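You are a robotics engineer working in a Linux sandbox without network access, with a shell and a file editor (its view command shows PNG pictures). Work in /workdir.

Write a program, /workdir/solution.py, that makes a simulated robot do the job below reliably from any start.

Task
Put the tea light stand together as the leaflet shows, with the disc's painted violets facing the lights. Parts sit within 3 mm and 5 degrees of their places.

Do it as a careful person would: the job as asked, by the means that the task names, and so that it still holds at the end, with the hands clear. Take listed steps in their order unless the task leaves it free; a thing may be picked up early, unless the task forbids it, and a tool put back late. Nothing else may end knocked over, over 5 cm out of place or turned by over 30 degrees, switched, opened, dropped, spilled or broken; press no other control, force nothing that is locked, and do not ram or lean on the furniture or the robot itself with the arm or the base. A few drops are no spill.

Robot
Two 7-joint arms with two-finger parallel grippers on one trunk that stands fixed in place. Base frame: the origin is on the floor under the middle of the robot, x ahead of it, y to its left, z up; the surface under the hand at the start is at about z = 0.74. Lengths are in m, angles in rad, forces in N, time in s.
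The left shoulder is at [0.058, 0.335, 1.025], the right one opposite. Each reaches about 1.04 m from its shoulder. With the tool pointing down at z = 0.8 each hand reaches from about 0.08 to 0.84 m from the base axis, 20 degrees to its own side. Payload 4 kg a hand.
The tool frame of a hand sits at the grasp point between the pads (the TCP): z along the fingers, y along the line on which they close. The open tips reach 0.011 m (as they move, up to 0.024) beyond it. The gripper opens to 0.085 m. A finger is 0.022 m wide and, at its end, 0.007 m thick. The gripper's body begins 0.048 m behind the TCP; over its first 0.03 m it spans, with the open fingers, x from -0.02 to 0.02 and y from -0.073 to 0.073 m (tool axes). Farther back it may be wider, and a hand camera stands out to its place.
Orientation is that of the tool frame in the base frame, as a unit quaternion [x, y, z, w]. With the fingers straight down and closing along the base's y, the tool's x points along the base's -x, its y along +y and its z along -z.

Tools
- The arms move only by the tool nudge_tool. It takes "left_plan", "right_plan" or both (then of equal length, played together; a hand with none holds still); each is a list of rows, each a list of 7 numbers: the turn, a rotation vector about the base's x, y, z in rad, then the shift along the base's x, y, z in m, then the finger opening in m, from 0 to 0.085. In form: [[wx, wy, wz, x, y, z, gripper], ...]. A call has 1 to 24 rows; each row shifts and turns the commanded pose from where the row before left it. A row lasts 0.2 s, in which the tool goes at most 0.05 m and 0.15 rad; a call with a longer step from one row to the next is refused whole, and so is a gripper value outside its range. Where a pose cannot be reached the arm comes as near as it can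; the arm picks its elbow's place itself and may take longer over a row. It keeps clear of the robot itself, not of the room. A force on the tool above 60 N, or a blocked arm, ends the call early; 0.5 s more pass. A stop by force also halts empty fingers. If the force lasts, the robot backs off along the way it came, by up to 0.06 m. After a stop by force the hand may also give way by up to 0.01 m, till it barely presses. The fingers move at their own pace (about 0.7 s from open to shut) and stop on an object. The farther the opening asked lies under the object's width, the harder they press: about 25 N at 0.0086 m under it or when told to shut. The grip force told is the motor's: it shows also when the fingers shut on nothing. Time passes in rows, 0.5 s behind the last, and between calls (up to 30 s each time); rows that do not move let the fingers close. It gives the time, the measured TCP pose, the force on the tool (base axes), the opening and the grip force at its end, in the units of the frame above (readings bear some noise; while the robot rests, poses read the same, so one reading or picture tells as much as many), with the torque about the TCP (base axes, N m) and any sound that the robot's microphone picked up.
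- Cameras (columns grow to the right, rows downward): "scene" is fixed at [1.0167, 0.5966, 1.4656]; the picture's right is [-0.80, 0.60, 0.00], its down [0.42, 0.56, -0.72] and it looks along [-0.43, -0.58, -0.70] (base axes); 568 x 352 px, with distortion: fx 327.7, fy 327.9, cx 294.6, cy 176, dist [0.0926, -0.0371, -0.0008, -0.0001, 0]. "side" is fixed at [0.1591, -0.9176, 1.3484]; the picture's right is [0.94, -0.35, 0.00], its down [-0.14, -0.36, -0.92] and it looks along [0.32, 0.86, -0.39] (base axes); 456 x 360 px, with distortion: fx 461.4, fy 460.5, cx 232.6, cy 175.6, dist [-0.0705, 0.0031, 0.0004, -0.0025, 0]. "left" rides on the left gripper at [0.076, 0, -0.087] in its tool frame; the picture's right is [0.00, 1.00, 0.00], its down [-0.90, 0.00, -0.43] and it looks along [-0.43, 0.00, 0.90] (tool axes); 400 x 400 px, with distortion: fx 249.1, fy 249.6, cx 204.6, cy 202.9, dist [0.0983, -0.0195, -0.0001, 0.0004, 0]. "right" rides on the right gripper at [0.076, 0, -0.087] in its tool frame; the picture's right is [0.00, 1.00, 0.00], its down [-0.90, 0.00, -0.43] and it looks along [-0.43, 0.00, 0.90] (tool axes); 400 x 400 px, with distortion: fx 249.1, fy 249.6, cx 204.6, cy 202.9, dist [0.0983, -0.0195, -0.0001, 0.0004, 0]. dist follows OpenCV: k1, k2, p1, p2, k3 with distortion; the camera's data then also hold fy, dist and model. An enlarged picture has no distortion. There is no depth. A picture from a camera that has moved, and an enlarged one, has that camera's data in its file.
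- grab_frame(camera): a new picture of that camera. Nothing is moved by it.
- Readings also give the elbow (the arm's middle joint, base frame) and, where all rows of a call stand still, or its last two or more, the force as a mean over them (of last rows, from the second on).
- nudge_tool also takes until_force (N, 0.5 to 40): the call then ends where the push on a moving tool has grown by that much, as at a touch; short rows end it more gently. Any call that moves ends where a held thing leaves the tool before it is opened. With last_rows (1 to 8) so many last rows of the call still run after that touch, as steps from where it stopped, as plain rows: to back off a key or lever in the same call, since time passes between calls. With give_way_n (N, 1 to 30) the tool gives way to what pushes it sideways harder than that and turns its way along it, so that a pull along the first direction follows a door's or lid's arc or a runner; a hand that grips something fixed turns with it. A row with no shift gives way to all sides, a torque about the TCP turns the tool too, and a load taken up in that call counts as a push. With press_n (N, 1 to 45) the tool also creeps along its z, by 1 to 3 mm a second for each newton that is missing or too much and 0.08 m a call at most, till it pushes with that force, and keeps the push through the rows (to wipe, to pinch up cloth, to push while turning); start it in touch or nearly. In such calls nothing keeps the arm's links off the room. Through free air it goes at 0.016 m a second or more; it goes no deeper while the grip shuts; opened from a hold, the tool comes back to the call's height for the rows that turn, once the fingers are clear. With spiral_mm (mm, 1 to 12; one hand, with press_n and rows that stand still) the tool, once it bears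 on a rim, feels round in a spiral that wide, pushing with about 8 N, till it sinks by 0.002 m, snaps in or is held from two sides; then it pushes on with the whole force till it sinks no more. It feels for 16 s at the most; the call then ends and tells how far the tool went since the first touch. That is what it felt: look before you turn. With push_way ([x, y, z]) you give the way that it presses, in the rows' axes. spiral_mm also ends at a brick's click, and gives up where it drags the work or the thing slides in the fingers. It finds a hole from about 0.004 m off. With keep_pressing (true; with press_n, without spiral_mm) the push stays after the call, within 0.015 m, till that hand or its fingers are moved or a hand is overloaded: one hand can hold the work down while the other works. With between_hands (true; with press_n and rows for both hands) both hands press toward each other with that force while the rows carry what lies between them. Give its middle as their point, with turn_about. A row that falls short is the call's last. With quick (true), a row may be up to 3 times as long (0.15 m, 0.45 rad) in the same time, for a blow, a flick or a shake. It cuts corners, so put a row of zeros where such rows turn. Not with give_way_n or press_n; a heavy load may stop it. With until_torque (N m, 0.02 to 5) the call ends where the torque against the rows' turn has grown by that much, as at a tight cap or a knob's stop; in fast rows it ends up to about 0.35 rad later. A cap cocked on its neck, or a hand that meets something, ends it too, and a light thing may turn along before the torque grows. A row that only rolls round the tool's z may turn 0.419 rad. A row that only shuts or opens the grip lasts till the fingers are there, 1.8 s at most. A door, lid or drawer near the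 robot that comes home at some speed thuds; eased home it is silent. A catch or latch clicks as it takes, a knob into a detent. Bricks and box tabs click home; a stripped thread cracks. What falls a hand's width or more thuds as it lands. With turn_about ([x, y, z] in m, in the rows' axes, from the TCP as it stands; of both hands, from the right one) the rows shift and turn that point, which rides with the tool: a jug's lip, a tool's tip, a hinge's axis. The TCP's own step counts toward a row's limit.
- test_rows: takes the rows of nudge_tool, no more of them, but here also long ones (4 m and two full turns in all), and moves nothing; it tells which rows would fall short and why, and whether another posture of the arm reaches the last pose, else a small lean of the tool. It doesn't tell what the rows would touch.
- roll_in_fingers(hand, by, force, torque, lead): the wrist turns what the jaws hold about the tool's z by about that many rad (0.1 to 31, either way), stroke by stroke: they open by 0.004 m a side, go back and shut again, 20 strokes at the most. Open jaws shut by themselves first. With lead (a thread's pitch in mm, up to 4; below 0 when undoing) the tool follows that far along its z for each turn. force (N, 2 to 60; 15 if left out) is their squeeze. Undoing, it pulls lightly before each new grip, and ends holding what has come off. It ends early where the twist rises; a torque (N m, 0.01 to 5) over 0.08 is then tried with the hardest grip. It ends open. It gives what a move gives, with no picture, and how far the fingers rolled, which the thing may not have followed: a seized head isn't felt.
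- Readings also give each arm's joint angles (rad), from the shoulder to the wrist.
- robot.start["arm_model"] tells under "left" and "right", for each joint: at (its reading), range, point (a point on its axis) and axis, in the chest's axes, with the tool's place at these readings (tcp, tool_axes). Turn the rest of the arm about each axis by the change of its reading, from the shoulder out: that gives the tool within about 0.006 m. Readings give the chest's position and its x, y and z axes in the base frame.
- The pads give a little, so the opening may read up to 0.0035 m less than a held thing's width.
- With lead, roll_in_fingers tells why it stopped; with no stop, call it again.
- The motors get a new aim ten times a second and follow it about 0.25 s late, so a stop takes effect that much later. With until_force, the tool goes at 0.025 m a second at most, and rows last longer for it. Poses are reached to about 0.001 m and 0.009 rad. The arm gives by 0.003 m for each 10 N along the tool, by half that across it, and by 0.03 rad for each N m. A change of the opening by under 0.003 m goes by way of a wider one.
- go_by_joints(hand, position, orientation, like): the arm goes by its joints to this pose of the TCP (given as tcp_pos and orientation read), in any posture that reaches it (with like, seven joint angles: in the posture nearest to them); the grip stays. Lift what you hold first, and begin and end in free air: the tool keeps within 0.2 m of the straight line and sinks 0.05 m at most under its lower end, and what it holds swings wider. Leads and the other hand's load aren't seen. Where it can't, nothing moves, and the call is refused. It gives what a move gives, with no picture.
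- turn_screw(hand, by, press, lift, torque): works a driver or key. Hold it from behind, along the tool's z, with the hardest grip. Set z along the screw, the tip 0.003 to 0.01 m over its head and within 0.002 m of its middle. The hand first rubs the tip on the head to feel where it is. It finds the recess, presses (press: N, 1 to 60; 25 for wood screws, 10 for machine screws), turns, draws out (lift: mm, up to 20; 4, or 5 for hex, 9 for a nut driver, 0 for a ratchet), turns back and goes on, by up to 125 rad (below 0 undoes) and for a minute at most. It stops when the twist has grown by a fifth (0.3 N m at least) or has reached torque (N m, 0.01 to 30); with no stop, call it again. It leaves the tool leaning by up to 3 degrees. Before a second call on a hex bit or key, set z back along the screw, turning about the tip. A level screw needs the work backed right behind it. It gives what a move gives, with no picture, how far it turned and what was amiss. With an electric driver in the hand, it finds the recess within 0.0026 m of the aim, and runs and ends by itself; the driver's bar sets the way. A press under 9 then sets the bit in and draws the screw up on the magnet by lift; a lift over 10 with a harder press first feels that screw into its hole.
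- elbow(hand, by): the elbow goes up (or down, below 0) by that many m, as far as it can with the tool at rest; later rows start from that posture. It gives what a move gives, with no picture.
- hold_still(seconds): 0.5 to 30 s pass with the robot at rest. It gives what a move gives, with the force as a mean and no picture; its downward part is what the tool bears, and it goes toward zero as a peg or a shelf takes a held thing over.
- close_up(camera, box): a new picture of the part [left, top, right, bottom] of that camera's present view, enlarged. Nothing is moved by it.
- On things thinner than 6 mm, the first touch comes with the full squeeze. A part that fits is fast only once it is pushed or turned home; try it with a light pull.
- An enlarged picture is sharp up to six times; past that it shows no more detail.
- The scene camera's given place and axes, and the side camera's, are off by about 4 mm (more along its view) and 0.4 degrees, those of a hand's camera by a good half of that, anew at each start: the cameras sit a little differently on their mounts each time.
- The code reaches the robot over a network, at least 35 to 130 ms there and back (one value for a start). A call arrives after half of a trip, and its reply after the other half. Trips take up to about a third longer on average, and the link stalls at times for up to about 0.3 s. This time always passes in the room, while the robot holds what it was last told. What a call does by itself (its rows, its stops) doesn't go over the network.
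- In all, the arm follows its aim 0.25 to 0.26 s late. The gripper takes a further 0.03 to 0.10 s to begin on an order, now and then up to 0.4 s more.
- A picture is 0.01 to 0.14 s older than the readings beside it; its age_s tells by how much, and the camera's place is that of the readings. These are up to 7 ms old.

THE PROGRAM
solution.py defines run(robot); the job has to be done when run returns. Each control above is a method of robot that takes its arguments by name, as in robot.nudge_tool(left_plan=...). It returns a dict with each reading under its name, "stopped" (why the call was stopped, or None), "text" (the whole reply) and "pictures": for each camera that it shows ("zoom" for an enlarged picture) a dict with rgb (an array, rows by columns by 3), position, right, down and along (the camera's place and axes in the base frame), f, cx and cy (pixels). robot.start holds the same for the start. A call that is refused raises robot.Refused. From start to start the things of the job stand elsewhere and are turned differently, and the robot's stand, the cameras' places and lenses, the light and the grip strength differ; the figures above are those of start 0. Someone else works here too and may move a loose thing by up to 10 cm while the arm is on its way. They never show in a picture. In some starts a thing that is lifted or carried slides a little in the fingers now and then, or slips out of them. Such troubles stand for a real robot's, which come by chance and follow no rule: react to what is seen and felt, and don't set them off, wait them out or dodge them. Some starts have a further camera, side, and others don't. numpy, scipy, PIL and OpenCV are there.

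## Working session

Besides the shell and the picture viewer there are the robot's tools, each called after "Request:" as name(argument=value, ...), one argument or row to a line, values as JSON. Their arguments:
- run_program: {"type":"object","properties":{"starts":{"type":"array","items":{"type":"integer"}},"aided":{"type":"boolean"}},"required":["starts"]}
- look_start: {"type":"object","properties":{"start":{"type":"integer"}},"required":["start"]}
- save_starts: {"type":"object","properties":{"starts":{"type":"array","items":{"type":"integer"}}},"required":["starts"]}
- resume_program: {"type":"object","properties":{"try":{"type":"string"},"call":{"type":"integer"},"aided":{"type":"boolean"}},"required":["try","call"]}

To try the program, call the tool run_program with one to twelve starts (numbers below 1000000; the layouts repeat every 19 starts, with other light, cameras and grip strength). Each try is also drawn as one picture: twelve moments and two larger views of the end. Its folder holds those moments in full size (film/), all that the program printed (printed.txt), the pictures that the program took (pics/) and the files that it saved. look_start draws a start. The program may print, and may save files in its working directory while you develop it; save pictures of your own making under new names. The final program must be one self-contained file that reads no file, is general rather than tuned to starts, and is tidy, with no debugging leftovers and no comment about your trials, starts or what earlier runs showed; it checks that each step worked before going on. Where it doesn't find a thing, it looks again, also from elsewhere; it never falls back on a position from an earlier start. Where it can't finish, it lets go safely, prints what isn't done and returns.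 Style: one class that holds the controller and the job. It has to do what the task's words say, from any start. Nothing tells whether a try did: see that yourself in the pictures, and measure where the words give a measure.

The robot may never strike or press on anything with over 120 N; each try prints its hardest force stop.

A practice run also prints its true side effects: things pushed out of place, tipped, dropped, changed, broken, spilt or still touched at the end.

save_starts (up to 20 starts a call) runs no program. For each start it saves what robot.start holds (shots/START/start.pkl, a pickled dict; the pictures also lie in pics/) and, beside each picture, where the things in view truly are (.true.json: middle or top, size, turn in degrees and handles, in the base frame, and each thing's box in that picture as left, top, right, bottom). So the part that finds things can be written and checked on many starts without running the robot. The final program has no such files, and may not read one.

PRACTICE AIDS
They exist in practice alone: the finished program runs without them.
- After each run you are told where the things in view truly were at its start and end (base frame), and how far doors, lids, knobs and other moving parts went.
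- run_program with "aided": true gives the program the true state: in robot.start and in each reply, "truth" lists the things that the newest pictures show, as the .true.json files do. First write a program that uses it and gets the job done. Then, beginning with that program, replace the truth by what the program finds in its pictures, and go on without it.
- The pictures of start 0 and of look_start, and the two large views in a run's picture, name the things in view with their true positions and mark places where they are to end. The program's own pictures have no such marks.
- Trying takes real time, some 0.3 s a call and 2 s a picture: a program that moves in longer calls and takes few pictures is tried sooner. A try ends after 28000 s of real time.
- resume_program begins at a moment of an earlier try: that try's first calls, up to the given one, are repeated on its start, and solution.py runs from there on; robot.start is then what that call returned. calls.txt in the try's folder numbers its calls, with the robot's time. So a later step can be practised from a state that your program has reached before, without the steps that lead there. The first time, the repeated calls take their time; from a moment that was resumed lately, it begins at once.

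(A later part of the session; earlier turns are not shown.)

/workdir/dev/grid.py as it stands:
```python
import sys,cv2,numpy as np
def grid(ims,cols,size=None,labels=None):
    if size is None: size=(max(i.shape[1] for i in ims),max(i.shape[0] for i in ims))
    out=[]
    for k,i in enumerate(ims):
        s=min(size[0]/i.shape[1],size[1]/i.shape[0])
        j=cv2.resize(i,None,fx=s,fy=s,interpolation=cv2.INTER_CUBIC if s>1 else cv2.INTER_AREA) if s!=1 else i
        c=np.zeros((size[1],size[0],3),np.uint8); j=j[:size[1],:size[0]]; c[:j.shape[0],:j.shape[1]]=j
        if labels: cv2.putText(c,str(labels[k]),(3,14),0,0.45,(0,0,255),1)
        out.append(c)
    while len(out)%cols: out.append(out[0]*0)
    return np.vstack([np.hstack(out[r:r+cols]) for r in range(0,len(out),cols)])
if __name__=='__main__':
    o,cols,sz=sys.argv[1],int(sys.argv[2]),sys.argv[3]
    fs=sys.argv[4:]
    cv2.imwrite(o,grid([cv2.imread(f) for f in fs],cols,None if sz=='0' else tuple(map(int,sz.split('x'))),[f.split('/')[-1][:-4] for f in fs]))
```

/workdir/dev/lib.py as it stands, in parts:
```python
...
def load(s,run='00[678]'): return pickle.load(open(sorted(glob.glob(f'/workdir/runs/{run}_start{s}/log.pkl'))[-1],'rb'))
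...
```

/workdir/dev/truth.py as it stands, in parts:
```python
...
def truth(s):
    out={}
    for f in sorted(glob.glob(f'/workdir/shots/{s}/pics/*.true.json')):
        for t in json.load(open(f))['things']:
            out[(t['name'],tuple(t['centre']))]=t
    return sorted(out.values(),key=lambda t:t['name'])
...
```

```bash
cd /workdir && ls -la . dev src && cat src/a_core.py
```

```text
.:
total 40
drwxr-xr-x  8 agent agent 4096 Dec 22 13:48 .
drwxr-xr-x 22 root  root  4096 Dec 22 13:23 ..
drwxr-xr-x  2 agent agent 4096 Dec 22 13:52 dev
drwxr-xr-x  2 agent agent 4096 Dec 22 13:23 pics
drwxr-xr-x 28 agent agent 4096 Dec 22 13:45 runs
drwxr-xr-x 31 agent agent 4096 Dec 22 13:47 shots
-rw-r--r--  1 agent agent 6621 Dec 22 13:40 solution.py
drwxr-xr-x  2 agent agent 4096 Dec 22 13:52 src
drwxr-xr-x  3 agent agent 4096 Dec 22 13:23 start0

dev:
total 8260
drwxr-xr-x 2 agent agent    4096 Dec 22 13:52 .
drwxr-xr-x 8 agent agent    4096 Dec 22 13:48 ..
-rw-r--r-- 1 agent agent  641002 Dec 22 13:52 a.png
-rw-r--r-- 1 agent agent 2302814 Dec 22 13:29 b.png
-rw-r--r-- 1 agent agent    4881 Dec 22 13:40 base.py
-rw-r--r-- 1 agent agent     575 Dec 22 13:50 cal100.pkl
-rw-r--r-- 1 agent agent     575 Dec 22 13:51 cal1000.pkl
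-rw-r--r-- 1 agent agent     575 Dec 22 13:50 cal101.pkl
-rw-r--r-- 1 agent agent     575 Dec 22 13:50 cal102.pkl
-rw-r--r-- 1 agent agent     575 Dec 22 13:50 cal103.pkl
-rw-r--r-- 1 agent agent     575 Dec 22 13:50 cal104.pkl
-rw-r--r-- 1 agent agent     575 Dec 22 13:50 cal105.pkl
-rw-r--r-- 1 agent agent     575 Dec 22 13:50 cal106.pkl
-rw-r--r-- 1 agent agent     575 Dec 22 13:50 cal107.pkl
-rw-r--r-- 1 agent agent     575 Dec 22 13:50 cal108.pkl
-rw-r--r-- 1 agent agent     575 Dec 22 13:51 cal109.pkl
-rw-r--r-- 1 agent agent     575 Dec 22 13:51 cal110.pkl
-rw-r--r-- 1 agent agent     575 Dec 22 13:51 cal111.pkl
-rw-r--r-- 1 agent agent     575 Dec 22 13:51 cal112.pkl
-rw-r--r-- 1 agent agent     575 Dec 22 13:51 cal113.pkl
-rw-r--r-- 1 agent agent     575 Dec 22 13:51 cal2.pkl
-rw-r--r-- 1 agent agent     575 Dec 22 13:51 cal45.pkl
-rw-r--r-- 1 agent agent     575 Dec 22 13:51 cal77777.pkl
-rw-r--r-- 1 agent agent     575 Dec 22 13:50 cal95.pkl
-rw-r--r-- 1 agent agent     575 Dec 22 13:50 cal96.pkl
-rw-r--r-- 1 agent agent     575 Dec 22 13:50 cal97.pkl
-rw-r--r-- 1 agent agent     575 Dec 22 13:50 cal98.pkl
-rw-r--r-- 1 agent agent     575 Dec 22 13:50 cal99.pkl
-rw-r--r-- 1 agent agent    1740 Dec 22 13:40 collect.py
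-rw-r--r-- 1 agent agent     933 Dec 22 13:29 grid.py
-rw-r--r-- 1 agent agent    1358 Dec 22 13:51 lib.py
-rw-r--r-- 1 agent agent 3350002 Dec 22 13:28 m0.png
-rw-r--r-- 1 agent agent 1972057 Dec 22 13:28 m1.png
-rw-r--r-- 1 agent agent     585 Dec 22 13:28 mont.py
-rw-r--r-- 1 agent agent    1966 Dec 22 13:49 mounts.pkl
-rw-r--r-- 1 agent agent     465 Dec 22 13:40 show.py
-rw-r--r-- 1 agent agent     965 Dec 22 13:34 t1.py
-rw-r--r-- 1 agent agent    1126 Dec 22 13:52 t10.py
-rw-r--r-- 1 agent agent     848 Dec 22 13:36 t2.py
-rw-r--r-- 1 agent agent    3372 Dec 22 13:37 t3.py
-rw-r--r-- 1 agent agent     507 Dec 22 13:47 t4.py
-rw-r--r-- 1 agent agent     990 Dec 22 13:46 t5.py
-rw-r--r-- 1 agent agent    1693 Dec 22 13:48 t6.py
-rw-r--r-- 1 agent agent    2649 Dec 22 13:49 t7.py
-rw-r--r-- 1 agent agent     988 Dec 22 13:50 t8.py
-rw-r--r-- 1 agent agent    1599 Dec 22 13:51 t9.py
-rw-r--r-- 1 agent agent     546 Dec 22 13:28 truth.py

src:
total 32
drwxr-xr-x 2 agent agent  4096 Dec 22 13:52 .
drwxr-xr-x 8 agent agent  4096 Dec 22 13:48 ..
-rw-r--r-- 1 agent agent  8935 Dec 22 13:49 a_core.py
-rw-r--r-- 1 agent agent 10197 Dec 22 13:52 b_parts.py
"""Assembles the tea light stand: disc into the slot, lights into the rings, chimneys over them.

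Everything is measured with the hand cameras, by fitting the parts' outlines to enlarged pictures.
Poses are 4x4 matrices in the base frame; lengths are in m, angles in rad.
"""
from types import SimpleNamespace

import cv2
import numpy as np
from scipy.ndimage import gaussian_filter1d
from scipy.spatial.transform import Rotation

# The robot
SIDE = {"left": 1, "right": -1}
SHOULDER = {hand: np.array([0.058, 0.335 * side, 1.025]) for hand, side in SIDE.items()}
WRIST_TO_TCP = 0.31
OPEN = 0.085
CAMERA_PLACE = (0.0757, 0.0, -0.0872)
CAMERA_PITCH = 0.4437

X, Y, Z = np.eye(3)


# ---------------------------------------------------------------- geometry

def rotation(vector):
    return cv2.Rodrigues(np.asarray(vector, float))[0]


def rotation_vector(matrix):
    return Rotation.from_matrix(matrix[:3, :3]).as_rotvec()


def frame(place=(0, 0, 0), turn=(0, 0, 0)):
    pose = np.eye(4)
    pose[:3, :3] = rotation(turn)
    pose[:3, 3] = place
    return pose


def apply(pose, points):
    return np.asarray(points) @ pose[:3, :3].T + pose[:3, 3]


def shifted(pose, by):
    return frame(by) @ pose


def norm(vectors):
    return np.linalg.norm(vectors, axis=-1)


def wrap(angle):
    return (angle + np.pi) % (2 * np.pi) - np.pi


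def azimuth(vector):
    return np.arctan2(vector[1], vector[0])


def tilt_onto(axis):
    """The shortest turn that takes the vertical onto an axis."""
    across = np.cross(Z, axis)
    return across / max(norm(across), 1e-9) * np.arctan2(norm(across), axis[2])


def unit_circle(count):
    angles = np.linspace(0, 2 * np.pi, count, endpoint=False)
    return np.column_stack([np.cos(angles), np.sin(angles), np.zeros(count)])


inverse = np.linalg.inv
DOWN = frame(turn=np.pi * Y)
CAMERA = frame(CAMERA_PLACE, -CAMERA_PITCH * Y) @ frame(turn=np.pi / 2 * Z)


def tool_pose(place, yaw, tilt=(0, 0, 0)):
    return frame(place, tilt) @ frame(turn=yaw * Z) @ DOWN


def yaw_and_tilt(tool):
    tilt = tilt_onto(-tool[:3, 2])
    return azimuth(rotation(-tilt) @ -tool[:3, 0]), tilt


# ---------------------------------------------------------------- pictures

def camera_pose(picture):
    pose = frame(picture["position"])
    axes = np.column_stack([picture["right"], picture["down"], picture["along"]])
    pose[:3, :3] = Rotation.from_matrix(axes).as_matrix()
    return pose


def make_view(picture, mount=np.eye(4), cast=(1, 1, 1)):
    """An enlarged picture with its true camera pose, split into channels that ignore exposure."""
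    rgb = picture["rgb"].astype(np.float32) / np.float32(cast)
    red, green, blue = cv2.split(rgb)
    total = red + green + blue + 30
    glare = np.clip((picture["rgb"].max(axis=2).astype(np.float32) - 235) / 20, 0, 1)
    view = SimpleNamespace(
        pose=camera_pose(picture) @ mount, f=picture["f"],
        middle=np.array([picture["cx"], picture["cy"]]) - 0.5, size=np.array(red.shape[::-1]),
        grey=np.log(total + 60), wood=4 * (red - blue) / total,
        lilac=(0.7 * red + 1.3 * blue - 2 * green) / total, leaf=(green - red) / total)
    view.wax = 6 * np.clip(view.lilac, 0, 0.09) + 0.3 * view.grey + 0.1 * glare
    return view


def project(view, points):
    """Pixels of points, and the picture's scale there in pixels per metre."""
    local = (points - view.pose[:3, 3]) @ view.pose[:3, :3]
    scale = view.f / np.maximum(local[..., 2], 1e-3)
    return local[..., :2] * scale[..., None] + view.middle, scale


def in_picture(view, pixels):
    return ((pixels >= 0) & (pixels <= view.size - 1)).all(axis=-1)


def sample(image, pixels):
    flat = pixels.reshape(-1, 2).astype(np.float32)
    padded = np.pad(flat, ((0, -len(flat) % 256), (0, 0))).reshape(-1, 256, 2)
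    values = cv2.remap(image, padded, None, cv2.INTER_LINEAR, borderMode=cv2.BORDER_REPLICATE)
    return values.ravel()[:len(flat)].reshape(pixels.shape[:-1])


# ---------------------------------------------------------------- fitting outlines

PROFILES = {"rise": (1, 1), "fall": (1, -1), "groove": (2, 1), "ridge": (2, -1)}


def line(start, end, outward, channel, profile, width=0.0003, count=16):
    """A straight feature; the profile tells what the channel does across it, going outward."""
    along = np.subtract(end, start)
    return SimpleNamespace(points=np.linspace(start, end, count), along=np.tile(along / norm(along), (count, 1)),
                           outward=np.tile(outward, (count, 1)), channel=channel, profile=profile, width=width)


def circle(middle, radius, channel, profile, width=0.0003, count=48, turn=(0, 0, 0)):
    """A round feature, level unless turned."""
    axes = rotation(turn)
    outward = unit_circle(count) @ axes.T
    return SimpleNamespace(points=middle + radius * outward, along=np.cross(axes[:, 2], outward),
                           outward=outward, channel=channel, profile=profile, width=width)


def find_feature(view, pose, feature, reach):
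    """Searches across a feature for where the picture shows it, up to `reach` from where it should be."""
    pixels, scale = project(view, apply(pose, feature.points))
    along = project(view, apply(pose, feature.points + 1e-4 * feature.along))[0] - pixels
    outward = project(view, apply(pose, feature.points + 1e-4 * feature.outward))[0] - pixels
    across = along[:, ::-1] * [1, -1] / np.maximum(norm(along), 1e-9)[:, None]
    across *= np.where((across * outward).sum(axis=1) < 0, -1, 1)[:, None]
    width = max(feature.width, 0.8 / scale.mean(), reach / 10)
    step = min(width / 3, 1e-4 + reach / 50)
    offsets = step * np.arange(-int((reach + 3 * width) / step), int((reach + 3 * width) / step) + 1)
    probes = pixels[:, None] + (across * scale[:, None])[:, None] * offsets[:, None]
    order, sign = PROFILES[feature.profile]
    response = gaussian_filter1d(sample(getattr(view, feature.channel), probes), width / step, order=order, truncate=5)
    response *= sign * (width / step) ** order
    near = np.flatnonzero(np.abs(offsets) <= reach)
    best, rows = near[response[:, near].argmax(axis=1)], np.arange(len(pixels))
    before, peak, after = (response[rows, best + k] for k in (-1, 0, 1))
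    offset = offsets[best] + step * np.clip((after - before) / np.maximum(4 * peak - 2 * before - 2 * after, 1e-9), -1, 1)
    spots = pixels + across * (scale * offset)[:, None]
    return SimpleNamespace(
        seen=in_picture(view, pixels), spots=spots, across=across / scale[:, None],
        found=in_picture(view, spots) & (peak > 0.025) & (peak >= before) & (peak >= after))


def fit(views, features, pose_of, slack, reaches, visible=None):
    """Fits the parameters of pose_of(parameters, view), each of which is zero give or take its slack.

    Gives the parameters, and for each view the share of the visible outline that bears them out.
    """
    slack = np.asarray(slack, float)
    parameters = np.zeros(len(slack))
    for reach in reaches:
        sightings = []
        for view in views:
            pose = pose_of(parameters, view)
            hits = [find_feature(view, pose, feature, reach) for feature in features]
            points = np.vstack([feature.points for feature in features])
            seen, found, spots, across = (np.concatenate([getattr(hit, key) for hit in hits])
                                          for key in ("seen", "found", "spots", "across"))
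            if visible:
                seen &= visible(view, pose, points)
            use = seen & found
            sightings.append((view, points[use], spots[use], across[use], seen.sum()))

        def misses(trial):
            return [((project(view, apply(pose_of(trial, view), points))[0] - spots) * across).sum(axis=1)
                    for view, points, spots, across, _ in sightings]

        noise = max(0.0002, reach / 6)
        for _ in range(4):
            miss = np.concatenate(misses(parameters))
            slopes = np.column_stack([(np.concatenate(misses(parameters + 1e-5 * unit)) - miss) / 1e-5
                                      for unit in np.eye(len(slack))])
            weighted = slopes.T / (noise ** 2 + miss ** 2) / 4
            parameters = parameters - np.linalg.solve(weighted @ slopes + np.diag(slack ** -2),
                                                      weighted @ miss + parameters / slack ** 2)
    support = [(np.abs(miss) < 0.5 * reaches[-1]).sum() / max(sighting[-1], 12)
               for miss, sighting in zip(misses(parameters), sightings)]
    return parameters, np.array(support)


def fit_pose(views, features, guess, slack, reaches, visible=None):
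    """Refines a pose; the slack is that of its shifts along and turns about its own axes."""
    def pose_of(parameters, view=None):
        return guess @ frame(parameters[:3], parameters[3:])

    parameters, support = fit(views, features, pose_of, slack, reaches, visible)
    return pose_of(parameters), support
```

```bash
cd /workdir && cat src/b_parts.py && cat dev/base.py dev/collect.py dev/lib.py
```

```text
# ---------------------------------------------------------------- the parts

# Stand: origin in the middle of its top, x along the slot, y from the recesses toward the slot.
STAND_HALF = np.array([0.1, 0.06, 0.015])
RECESSES = [np.array([side * 0.056, -0.02, 0.0]) for side in (-1, 1)]
SLOT = np.array([0.0, 0.04, 0.0])
RINGS = [circle(recess - 0.007 * Z, 0.0206, "grey", "ridge", 0.0008) for recess in RECESSES]
BORES = [circle(recess - 0.001 * Z, 0.0269, "grey", "rise") for recess in RECESSES]
SLOT_LINE = [line(SLOT - [0.04, 0, 0.0006], SLOT + [0.04, 0, -0.0006], Y, "grey", "groove", 0.0012, 40)]

# Lights and chimneys: origin in the middle of the upper rim, z up the axis.
LIGHT = SimpleNamespace(name="tea light", radius=0.019, height=0.022,
                        outline=[circle(0 * Z, 0.0187, "wax", "fall", 0.0004, 72)])
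CHIMNEY = SimpleNamespace(name="chimney", radius=0.026, height=0.065,
                          outline=[circle(0 * Z, 0.025, "grey", "groove", 0.0008, 72)])

# Disc: origin in its middle, z toward the half flower, the violets facing -y.
DISC = SimpleNamespace(name="disc", radius=0.06,
                       outline=[circle(0 * Z, 0.06, "grey", "rise", count=120, turn=np.pi / 2 * X)])
HOLDER_HALF = np.array([0.065, 0.035, 0.016])

# Edges of the open finger pads, in the tool frame.
PADS = [line(np.multiply(start, mirror), np.multiply(end, mirror), outward * mirror, "grey", profile, 0.0002)
        for mirror in ([1, 1, 1], [1, -1, 1])
        for start, end, outward, profile in [
            ([-0.011, 0.0427, -0.025], [-0.011, 0.0427, 0.004], -Y, "rise"),
            ([-0.006, 0.0424, 0.0102], [0.006, 0.0424, 0.0102], -Y, "rise"),
            ([0.011, 0.0493, -0.025], [0.011, 0.0493, -0.002], Y, "fall"),
            ([0.011, 0.0442, -0.025], [0.011, 0.0442, 0.004], -Y, "fall"),
            ([0.011, 0.0448, -0.0267], [0.011, 0.0482, -0.0267], -Z, "fall"),
            ([-0.011, 0.043, -0.0267], [-0.011, 0.047, -0.0267], -Z, "rise"),
            ([0.011, 0.043, 0.0072], [0.011, 0.047, 0.0072], Z, "rise")]]


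def fit_mount(views):
    """How the camera sits on its mount, from pictures of the open fingers."""
    def tool_of(parameters, view):
        return view.pose @ inverse(CAMERA @ frame(parameters[:3], parameters[3:]))

    parameters, support = fit(views, PADS, tool_of, [0.002] * 3 + [0.003] * 3,
                              [0.006, 0.004, 0.002, 0.001, 0.0005, 0.0005])
    return frame(parameters[:3], parameters[3:]), support.min()


# ---------------------------------------------------------------- searching the table

CELL = 0.002
CELLS = np.stack(np.meshgrid(np.arange(0.2, 1.02, CELL), np.arange(-0.6, 0.66, CELL), indexing="ij"), axis=-1)


def colour_cast(pictures, table):
    """The colour in which a camera shows the grey table."""
    colours = []
    for picture in pictures:
        view = make_view(picture)
        spots = np.array([[x, y, table] for x in np.arange(0.34, 0.7, 0.01) for y in np.arange(-0.4, 0.5, 0.01)])
        pixels = project(view, spots)[0]
        columns, rows = pixels[in_picture(view, pixels)].astype(int).T
        colours.append(picture["rgb"][rows, columns] + 1.0)
    colours = np.vstack(colours)
    colours /= colours.mean(axis=1, keepdims=True)
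    blueness = colours[:, 2] - colours[:, 0]
    return np.median(colours[blueness >= np.percentile(blueness, 35)], axis=0)


def plan_view(view, image, height):
    """An image of a view laid onto a level plane, with the mask of the cells that it covers."""
    pixels = project(view, np.dstack([CELLS, np.full(CELLS.shape[:2], height)]))[0]
    return sample(image, pixels), in_picture(view, pixels).astype(np.float32)


def mosaic(views, image_of, height):
    layers = [plan_view(view, image_of(view).astype(np.float32), height) for view in views]
    return sum(image * mask for image, mask in layers) / np.maximum(sum(mask for _, mask in layers), 1)


def kernel_cells(reach):
    steps = CELL * np.arange(-round(reach / CELL), round(reach / CELL) + 1)
    return np.stack(np.meshgrid(steps, steps, indexing="ij"), axis=-1)


def average_over(image, mask):
    return cv2.filter2D(image, -1, (mask / mask.sum()).astype(np.float32), borderType=cv2.BORDER_CONSTANT)


def ring_average(image, inner, outer):
    radius = norm(kernel_cells(outer))
    return average_over(image, (radius >= inner) & (radius <= outer))


def peaks(score, count, apart, least):
    """The cells of the highest separate peaks."""
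    score, found = score.copy(), []
    while len(found) < count and score.max() > least:
        found.append(np.unravel_index(score.argmax(), score.shape))
        score[norm(CELLS - CELLS[found[-1]]) < apart] = least
    return found


def dark_lines(view, point, width):
    """How much darker than both its sides each pixel is, for lines up to a width near a point."""
    size = int(np.clip(width * project(view, point)[1], 3, 60)) | 1
    element = cv2.getStructuringElement(cv2.MORPH_ELLIPSE, (size, size))
    return cv2.morphologyEx(cv2.GaussianBlur(view.grey, (0, 0), 0.6), cv2.MORPH_BLACKHAT, element)


def is_wood(view):
    return (view.wood > 0.25) & (view.lilac < 0.02)


def fit_stand(views, guess, reach, features=RINGS + BORES + SLOT_LINE, visible=None):
    reaches = [r for r in (0.008, 0.005, 0.003, 0.002, 0.001, 0.001) if r <= reach]
    return fit_pose(views, features, guess, [0.01, 0.01, reach / 4, 1e-5, 1e-5, 0.1], reaches, visible)


def find_stand(views, table):
    """The stand is the wooden top with two dark rings at the right distance and a slot beside them."""
    top = table + 2 * STAND_HALF[2]
    wood = mosaic(views, is_wood, top)
    dark = mosaic(views, lambda view: np.minimum(dark_lines(view, ground_point(view, top), 0.018), 0.5), top)
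    score = (ring_average(dark, 0.02, 0.027) - ring_average(dark, 0.03, 0.037)) * ring_average(wood, 0.03, 0.037) ** 2
    holes = [np.append(CELLS[cell], top) for cell in peaks(score, 8, 0.03, 0.04)]
    best, best_support = None, 0.45
    for first in holes:
        for second in holes:
            if abs(norm(second - first) - norm(RECESSES[1] - RECESSES[0])) < 0.01:
                guess = frame((first + second) / 2, azimuth(second - first) * Z) @ frame(-RECESSES[0][1] * Y)
                near = views_of(views, guess[:3, 3], -0.03)
                pose, _ = fit_stand(near, guess, 0.005)
                support = min(support_of(near, features, pose) for features in (BORES[:1], BORES[1:], SLOT_LINE))
                if support > best_support:
                    best, best_support = pose, support
    return best


def support_of(views, features, pose, reach=0.0015):
    """The share of an outline that the views show where a pose puts it."""
    hits = [find_feature(view, pose, feature, reach) for view in views for feature in features]
    return sum((hit.seen & hit.found).sum() for hit in hits) / max(sum(hit.seen.sum() for hit in hits), 20)


def ground_point(view, height):
    """Where the middle of a picture meets a level plane."""
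    ray = view.pose[:3, :3] @ np.append((view.size / 2 - view.middle) / view.f, 1)
    return view.pose[:3, 3] + ray * (height - view.pose[2, 3]) / min(ray[2], -0.1)


def views_of(views, point, margin=0.0):
    """The views that have a point in the picture, with a margin around it."""
    def shows(view):
        pixel, scale = project(view, point)
        return scale < 1e5 and (pixel > margin * scale).all() and (pixel < view.size - margin * scale).all()

    return [view for view in views if shows(view)]


def rim_response(view, kind, point):
    if kind is LIGHT:
        return view.wax
    return np.minimum(dark_lines(view, point, 0.005), 0.3)


def spot_rounds(views, kind, table):
    """Places that may be the upper rim of a light or a chimney, the likeliest first."""
    height = table + kind.height + 0.005
    scores = []
    for view in views:
        image, mask = plan_view(view, rim_response(view, kind, ground_point(view, height)), height)
        inside, outside = ((0, 0.016), (0.022, 0.028)) if kind is LIGHT else ((0.021, 0.029), (0.032, 0.04))
        if kind is LIGHT:
            score = ring_average(image, *inside) - ring_average(image, *outside)
            score -= 2 * np.sqrt(np.maximum(ring_average(image ** 2, 0, 0.012) - ring_average(image, 0, 0.012) ** 2, 0))
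        else:
            score = ring_average(image, *inside) - 0.7 * (ring_average(image, *outside) + ring_average(image, 0, 0.016))
        scores.append(score * (ring_average(mask, 0, kind.radius) > 0.8))
    least = 0.15 if kind is LIGHT else 0.008
    return [np.append(CELLS[cell], height) for cell in peaks(np.max(scores, axis=0), 8, 0.025, least)]


def search_round(views, kind, spot, span, rise):
    """The best of a grid of places and leans of a light or chimney around a spot."""
    leans = [0 * Z] + [lean * way for lean in (0.15, 0.3, 0.45) for way in unit_circle(round(lean * 40))]
    steps = np.arange(-span, span + 1e-6, 0.0025)
    places = spot + np.array([[x, y, z] for x in steps for y in steps for z in np.arange(-rise, rise + 1e-6, 0.004)])
    rims = np.array([unit_circle(20) @ rotation(lean).T for lean in leans], np.float32)
    total = np.zeros((len(places), len(leans)))
    for view in views:
        image = cv2.GaussianBlur(rim_response(view, kind, spot), (0, 0), 0.0012 * project(view, spot)[1])
        for radius, sign in ((0.0165, 1), (0.021, -1)) if kind is LIGHT else ((0.025, 1),):
            shape = project(view, spot + radius * rims)[0] - project(view, spot)[0]
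            middles, scales = project(view, places)
            scales = np.float32(scales / project(view, spot)[1])
            total += sign * sample(image, np.float32(middles)[:, None, None]
                                   + scales[:, None, None, None] * np.float32(shape)).mean(axis=-1)
    place, lean = np.unravel_index(total.argmax(), total.shape)
    return frame(places[place], leans[lean])


def fit_round(views, kind, guess, slack=(0.01, 0.01, 0.01, 0.2, 0.2), reach=0.003, visible=None):
    reaches = [r for r in (0.008, 0.005, 0.003, 0.002, 0.0012, 0.0012) if r <= reach]
    return fit_pose(views, kind.outline, guess, [*slack, 1e-5], reaches, visible)
import numpy as np, cv2, pickle, time
from scipy.spatial.transform import Rotation as Rot
CAM_P=np.array([0.076,0,-0.087]); 
CAM_R=np.array([[0,1,0],[-0.903,0,-0.4296],[-0.4296,0,0.903]]).T
def Rz(a): return Rot.from_rotvec([0,0,a]).as_matrix()
def Ry(a): return Rot.from_rotvec([0,a,0]).as_matrix()
def Rx(a): return Rot.from_rotvec([a,0,0]).as_matrix()
DOWN=np.diag([-1.,1,-1])
def down(yaw=0,pitch=0): return Rz(yaw)@Ry(-pitch)@DOWN   # pitch>0: fingers point forward
class B:
    def __init__(s,robot):
        s.r=robot; s.last=robot.start; s.grip={'left':.085,'right':.085}; s.log=[]; s.truth=robot.start.get('truth')
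        s.K={c:p for c,p in robot.start['pictures'].items()}
    def pose(s,h): return np.array(s.last[h+'_tcp_pos']),Rot.from_quat(s.last[h+'_orientation']).as_matrix()
    def rows(s,h,rows,**k):
        for i in range(0,len(rows),24):
            s.last=s.r.nudge_tool(**{h+'_plan':[list(map(float,x)) for x in rows[i:i+24]]},**k)
            if s.last['stopped']: print('stopped',s.last['stopped']); break
        return s.last
    def move(s,h,p,R=None,g=None,step=.04,turn=.13,**k):
        p0,R0=s.pose(h)
        if g is not None: s.grip[h]=g
        w=np.zeros(3) if R is None else Rot.from_matrix(R@R0.T).as_rotvec(); d=np.array(p)-p0
        n=int(max(1,np.ceil(np.linalg.norm(d)/step),np.ceil(np.linalg.norm(w)/turn)))
        s.rows(h,[[*(w/n),*(d/n),s.grip[h]]]*n,**k)
        p1,R1=s.pose(h)
        return (p1-p), (Rot.from_matrix(R1@R.T).as_rotvec() if R is not None else None)
    def setgrip(s,h,g,n=1):
        s.grip[h]=g; return s.rows(h,[[0]*6+[g]]*n)
    def cam_to(s,h,target,dist,R):
        Rc=R@CAM_R; c=np.array(target)-dist*Rc[:,2]
        return s.move(h,c-R@CAM_P,R)
    def shot(s,c,tag='',pt=None,rad=None):
        if pt is None:
            r=s.r.grab_frame(camera=c); p=r['pictures'][c]
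        else:
            K=s.K[c]
            if c in s.grip:
                p0,R0=s.pose(c); C=p0+R0@CAM_P; Rc=R0@CAM_R
            else: C=K['position']; Rc=np.array([K['right'],K['down'],K['along']]).T
            v=Rc.T@(np.array(pt)-C); x=v[:2]/v[2]; r2=x@x; x=x*(1+K['dist'][0]*r2+K['dist'][1]*r2*r2)
            u=x*K['f']+[K['cx'],K['cy']]; hw=rad/v[2]*K['f']
            H,W=K['rgb'].shape[:2]
            box=[max(0,u[0]-hw),max(0,u[1]-hw),min(W,u[0]+hw),min(H,u[1]+hw)]
            r=s.r.close_up(camera=c,box=[int(round(b)) for b in box]); p=r['pictures']['zoom']; p['box']=box
        p=dict(p); p['tag']=tag; p['cam']=c; p['truth']=r.get('truth')
        if c in s.grip: p['tcp'],p['R']=s.pose(c); p['width']=s.last[c+'_width']
        p['hands']={h:(*s.pose(h),s.last[h+'_width']) for h in s.grip}
        s.log.append(p); return p
    def save(s): pickle.dump(s.log,open('log.pkl','wb'))
    def T(s,name): return [t for t in s.truth if t['name']==name]
np.set_printoptions(precision=4,suppress=True)
SIDE={'left':1,'right':-1}
def SH(h): return np.array([0.058,0.335*SIDE[h],1.025])
def tiltvec(axis):
    c=np.cross([0,0,1.],axis); n=np.linalg.norm(c)
    return c/max(n,1e-9)*np.arctan2(n,axis[2])
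def tool(yaw,tv=(0,0,0)): return Rot.from_rotvec(tv).as_matrix()@Rz(yaw)@DOWN
def split(R):
    tv=tiltvec(-R[:,2]); M=Rot.from_rotvec(-tv).as_matrix()@R@DOWN
    return np.arctan2(M[1,0],M[0,0]),tv
def wrist(h,p,R): return np.array(p)-0.31*R[:,2]-SH(h)
def plan(s,h,p,R,n=None):
    p0,R0=s.pose(h); y0,t0=split(R0); y1,t1=split(R); p=np.array(p)
    w0,w1=wrist(h,p0,R0),wrist(h,p,R)
    mid=y0+SIDE[h]*s.last[h+'_joint angles'][6]+np.arctan2(w1[1],w1[0])-np.arctan2(w0[1],w0[0])
    y1=mid+(y1-mid+np.pi)%(2*np.pi)-np.pi
    m=int(max(1,np.ceil(np.linalg.norm(p-p0)/.045),np.ceil((abs(y1-y0)+np.linalg.norm(t1-t0))/.14)))
    if n is None: return m
    Rs=[tool(y0+(y1-y0)*k/n,t0+(t1-t0)*k/n) for k in range(n+1)]
    return [[*map(float,Rot.from_matrix(Rs[k+1]@Rs[k].T).as_rotvec()),*map(float,(p-p0)/n),s.grip[h]] for k in range(n)]
def go(s,**g):
    n=max(plan(s,h,*v) for h,v in g.items()); P={h:plan(s,h,*v,n)+[[0]*6+[s.grip[h]]]*3 for h,v in g.items()}
    for i in range(0,n+3,24):
        s.last=s.r.nudge_tool(**{h+'_plan':v[i:i+24] for h,v in P.items()})
        if s.last['stopped']: print('stopped',s.last['stopped']); break
    for h,(p,R) in g.items():
        p1,R1=s.pose(h); e=np.linalg.norm(p1-p); a=Rot.from_matrix(R1@R.T).magnitude()
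        if e>.004 or a>.03: print('short',h,np.array(p),split(R),e,a,s.last[h+'_joint angles'])
def tile(s,h,tag,box):
    r=s.r.close_up(camera=h,box=box); p=dict(r['pictures']['zoom']); p.update(tag=tag,cam=h,truth=r.get('truth'),box=box,width=s.last[h+'_width']); p['tcp'],p['R']=s.pose(h); s.log.append(p); return p
B.go=go; B.tile=tile
def lean(h,p,yaw):
    d=np.array(p)-SH(h); d[2]=0; d/=np.linalg.norm(d)
    for a in np.arange(0,.8,.05):
        R=tool(yaw,np.cross([0,0,1.],-d)*a)
        if np.linalg.norm(wrist(h,p,R))<.70: break
    return R
def run(robot):
    b=B(robot); t0=time.time(); T={}
    for yl,yr in [(.20,-.20),(.36,-.04),(.04,-.36)]:
        b.go(left=([.55,yl,1.07],tool(np.pi/2)),right=([.55,yr,1.07],tool(-np.pi/2)))
        for h in SIDE:
            for box in ([0,20,220,240],[180,20,400,240]): b.tile(h,'survey',box)
            if yl==.2:
                b.tile(h,'full',[0,0,400,400])
            if yl!=.36:
                for box in ([20,230,150,360],[255,230,385,360]): b.tile(h,'finger',box)
    b.truth=max([p['truth'] for p in b.log]+[b.truth],key=len)
    park={h:([.36,.42*SIDE[h],1.07],tool(SIDE[h]*np.pi/2*1.3)) for h in SIDE}
    b.go(right=park['right'])
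    st=b.T('tea light stand')[0]; c=np.array(st['centre']); c[2]=0.77
    az=np.arctan2(*(c-SH('left'))[1::-1])
    for th in (1.2,3.14,5.1):
        b.go(left=(c+[0,0,.16],lean('left',c+[0,0,.16],az+th))); b.shot('left','stand',c,.115)
    d=b.T('finished violet disc')[0]; c=np.array(d['centre']); y=np.radians(d['yaw']); n=Rz(y)@[0,-1,0]
    b.go(left=(c+[0,0,.11],tool(y))); b.shot('left','disc',c+[0,0,.02],.07)
    for dy in (0,np.pi):
        b.go(left=(c+[0,0,.12]+.13*n,tool(y+dy))); b.shot('left','disc',c+[0,0,.01],.095)
    cur='left'
    parts=b.T('tea light')+b.T('glass chimney')
    for t in sorted(parts,key=lambda t:-t['centre'][1]):
        c=np.array(t['centre']); h='left' if c[1]>0 else 'right'
        if h!=cur: b.go(**{cur:park[cur]}); cur=h
        az=np.arctan2(*(c-SH(h))[1::-1]); p=np.array([c[0],c[1],.91])
        if c[0]>.72: p[0]=.72
        for th in (1.4,3.0):
            b.go(**{h:(p,lean(h,p,az+SIDE[h]*th))})
            try: b.shot(h,t['name'],c,.05 if 'light' in t['name'] else .06)['part']=t
            except Exception as e: print(e)
    b.save()
import sys,glob,pickle,os
sys.path.insert(0,'/workdir/dev')
from grid import grid
for f in sorted(glob.glob('/workdir/src/[ab]_*.py')): exec(compile(open(f).read(),f,'exec'))
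np.set_printoptions(precision=2,suppress=True,linewidth=170)
STARTS=[*range(95,114),77777,45,1000,2]
def load(s,run='00[678]'): return pickle.load(open(sorted(glob.glob(f'/workdir/runs/{run}_start{s}/log.pkl'))[-1],'rb'))
def things(L):
    T={}
    for p in L:
        for t in p['truth'] or []: T[(t['name'],round(t['centre'][0]*40),round(t['centre'][1]*40))]=t
    return list(T.values())
def stand_truth(L):
    t=[t for t in things(L) if t['name']=='tea light stand'][0]
    return frame([*t['centre'][:2],.77],np.radians(t['yaw'])*Z)
def draw(p,v,pose,features,col=(0,0,255),im=None,k=2):
    if im is None: im=cv2.resize(p['rgb'][:,:,::-1],None,fx=k,fy=k,interpolation=cv2.INTER_CUBIC)
    for f in features:
        for u in project(v,apply(pose,f.points))[0]: cv2.circle(im,tuple(np.clip(np.round(((u+.5)*k-.5)*16),-1e6,1e6).astype(int).tolist()),20,col,-1,cv2.LINE_AA,4)
    return im
def prep(s):
    L=load(s); mount,cast=pickle.load(open(f'/workdir/dev/cal{s}.pkl','rb'))
    for p in L: p['v']=make_view(p,mount[p['cam']],cast[p['cam']])
    return L,[p['v'] for p in L if p['tag']=='survey']
def tiltdeg(T): return round(float(np.degrees(np.arccos(min(1,T[2,2])))),1)
```

View /workdir/start0/pics/000_scene.png

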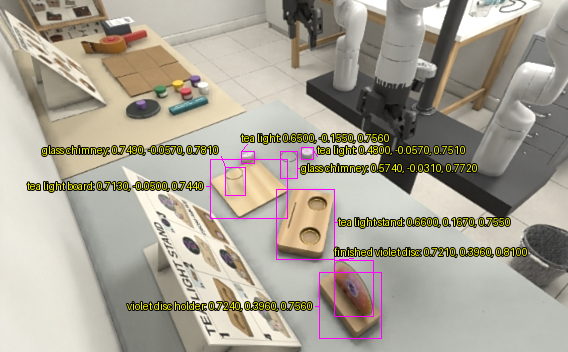

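```bash
cd /workdir && ls shots/0 shots/0/pics && cat shots/0/pics/*scene.true.json | python3 -c "
import json,sys
d=json.load(sys.stdin)
print(json.dumps(d)[:4000])"; cat dev/show.py dev/grid.py dev/truth.py; ls runs
```

```text
shots/0:
pics
start.pkl

shots/0/pics:
000_left.json
000_left.png
000_left.true.json
000_right.json
000_right.png
000_right.true.json
000_scene.json
000_scene.png
000_scene.true.json
000_side.json
000_side.png
000_side.true.json
{"time_s": 0.0, "things": [{"name": "tea light stand", "centre": [0.66, 0.167, 0.755], "size": [0.2, 0.12, 0.03], "yaw": -140.0, "tilt": 0, "foot_top_z": [0.74, 0.77], "box": [276, 189, 334, 259]}, {"name": "finished violet disc", "centre": [0.721, 0.396, 0.81], "size": [0.12, 0.12, 0.001], "yaw": -94.0, "tilt": 93, "foot_top_z": [0.75, 0.87], "box": [334, 260, 373, 316]}, {"name": "tea light", "centre": [0.48, -0.057, 0.751], "size": [0.038, 0.038, 0.022], "yaw": 51.0, "tilt": 0, "foot_top_z": [0.74, 0.762], "box": [301, 147, 313, 159]}, {"name": "glass chimney", "centre": [0.749, -0.057, 0.781], "size": [0.052, 0.052, 0.065], "yaw": -106.0, "tilt": 0, "foot_top_z": [0.749, 0.814], "box": [225, 167, 245, 195]}, {"name": "tea light", "centre": [0.65, -0.155, 0.756], "size": [0.038, 0.038, 0.022], "yaw": 93.0, "tilt": 17, "foot_top_z": [0.739, 0.772], "box": [241, 151, 254, 163]}, {"name": "glass chimney", "centre": [0.574, -0.031, 0.772], "size": [0.052, 0.052, 0.065], "yaw": -33.0, "tilt": 0, "foot_top_z": [0.74, 0.805], "box": [280, 151, 297, 178]}, {"name": "violet disc holder", "centre": [0.724, 0.396, 0.756], "size": [0.13, 0.07, 0.032], "yaw": -94.0, "tilt": 0, "foot_top_z": [0.74, 0.772], "box": [319, 272, 381, 338]}, {"name": "tea light board", "centre": [0.713, -0.05, 0.744], "size": [0.18, 0.17, 0.009], "yaw":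 -90.0, "tilt": 0, "foot_top_z": [0.74, 0.749], "box": [210, 159, 287, 218]}]}
import sys,pickle,cv2,glob
sys.path.insert(0,'/workdir/dev')
from grid import grid
L=pickle.load(open(glob.glob(f'/workdir/runs/{sys.argv[1]}*/log.pkl')[0],'rb'))
sel=eval(sys.argv[2]) if len(sys.argv)>2 and sys.argv[2] else range(len(L)); sz=int(sys.argv[3]) if len(sys.argv)>3 else 200
sel=[i for i in sel if i<len(L)]
cv2.imwrite('/workdir/dev/a.png',grid([L[i]['rgb'][:,:,::-1] for i in sel],min(len(sel),1600//sz),(sz,sz),[f"{i} {L[i]['tag']}" for i in sel]))
import sys,cv2,numpy as np
def grid(ims,cols,size=None,labels=None):
    if size is None: size=(max(i.shape[1] for i in ims),max(i.shape[0] for i in ims))
    out=[]
    for k,i in enumerate(ims):
        s=min(size[0]/i.shape[1],size[1]/i.shape[0])
        j=cv2.resize(i,None,fx=s,fy=s,interpolation=cv2.INTER_CUBIC if s>1 else cv2.INTER_AREA) if s!=1 else i
        c=np.zeros((size[1],size[0],3),np.uint8); j=j[:size[1],:size[0]]; c[:j.shape[0],:j.shape[1]]=j
        if labels: cv2.putText(c,str(labels[k]),(3,14),0,0.45,(0,0,255),1)
        out.append(c)
    while len(out)%cols: out.append(out[0]*0)
    return np.vstack([np.hstack(out[r:r+cols]) for r in range(0,len(out),cols)])
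if __name__=='__main__':
    o,cols,sz=sys.argv[1],int(sys.argv[2]),sys.argv[3]
    fs=sys.argv[4:]
    cv2.imwrite(o,grid([cv2.imread(f) for f in fs],cols,None if sz=='0' else tuple(map(int,sz.split('x'))),[f.split('/')[-1][:-4] for f in fs]))
import json,glob
def truth(s):
    out={}
    for f in sorted(glob.glob(f'/workdir/shots/{s}/pics/*.true.json')):
        for t in json.load(open(f))['things']:
            out[(t['name'],tuple(t['centre']))]=t
    return sorted(out.values(),key=lambda t:t['name'])
if __name__=='__main__':
    for s in range(19):
        print(s)
        for t in truth(s):
            print('   ',t['name'],t['centre'],t['size'],t['yaw'],t['tilt'],t['foot_top_z'],{k:v for k,v in t.items() if k not in('name','centre','size','yaw','tilt','foot_top_z','box')})
002_start7
003_start7
004_start7
006_start1000
006_start2
006_start45
006_start77777
007_start100
007_start101
007_start102
007_start103
007_start104
007_start105
007_start106
007_start95
007_start96
007_start97
007_start98
007_start99
008_start107
008_start108
008_start109
008_start110
008_start111
008_start112
008_start113
```

```bash
cd /workdir && python3 - <<'E'
import sys; sys.path.insert(0,'dev')
from truth import truth
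ab={'finished violet disc':'D','glass chimney':'C','tea light':'L','tea light board':'B','tea light stand':'S','violet disc holder':'H'}
for s in range(19):
    print(s,' '.join(f"{ab.get(t['name'],t['name'])}({t['centre'][0]:.2f},{t['centre'][1]:.2f}"+(f",{t['yaw']:.0f}" if ab.get(t['name']) in 'DS' else f",z{t['foot_top_z'][0]*1000-740:.0f},t{t['tilt']}" if ab.get(t['name']) in 'CL' else '')+')' for t in truth(s) if ab.get(t['name'])!='H'))
E
```

```text
0 D(0.72,0.40,-94) C(0.75,-0.06,z9,t0) C(0.57,-0.03,z0,t0) L(0.48,-0.06,z0,t0) L(0.65,-0.15,z-1,t17) B(0.71,-0.05) S(0.66,0.17,-140)
1 D(0.60,0.30,-108) C(0.41,-0.09,z0,t0) C(0.59,-0.31,z0,t0) L(0.57,-0.20,z9,t0) L(0.67,0.14,z0,t0) B(0.61,-0.15) S(0.47,0.07,174)Traceback (most recent call last):
  File "<stdin>", line 5, in <module>
  File "<stdin>", line 5, in <genexpr>
TypeError: 'in <string>' requires string as left operand, not NoneType
```

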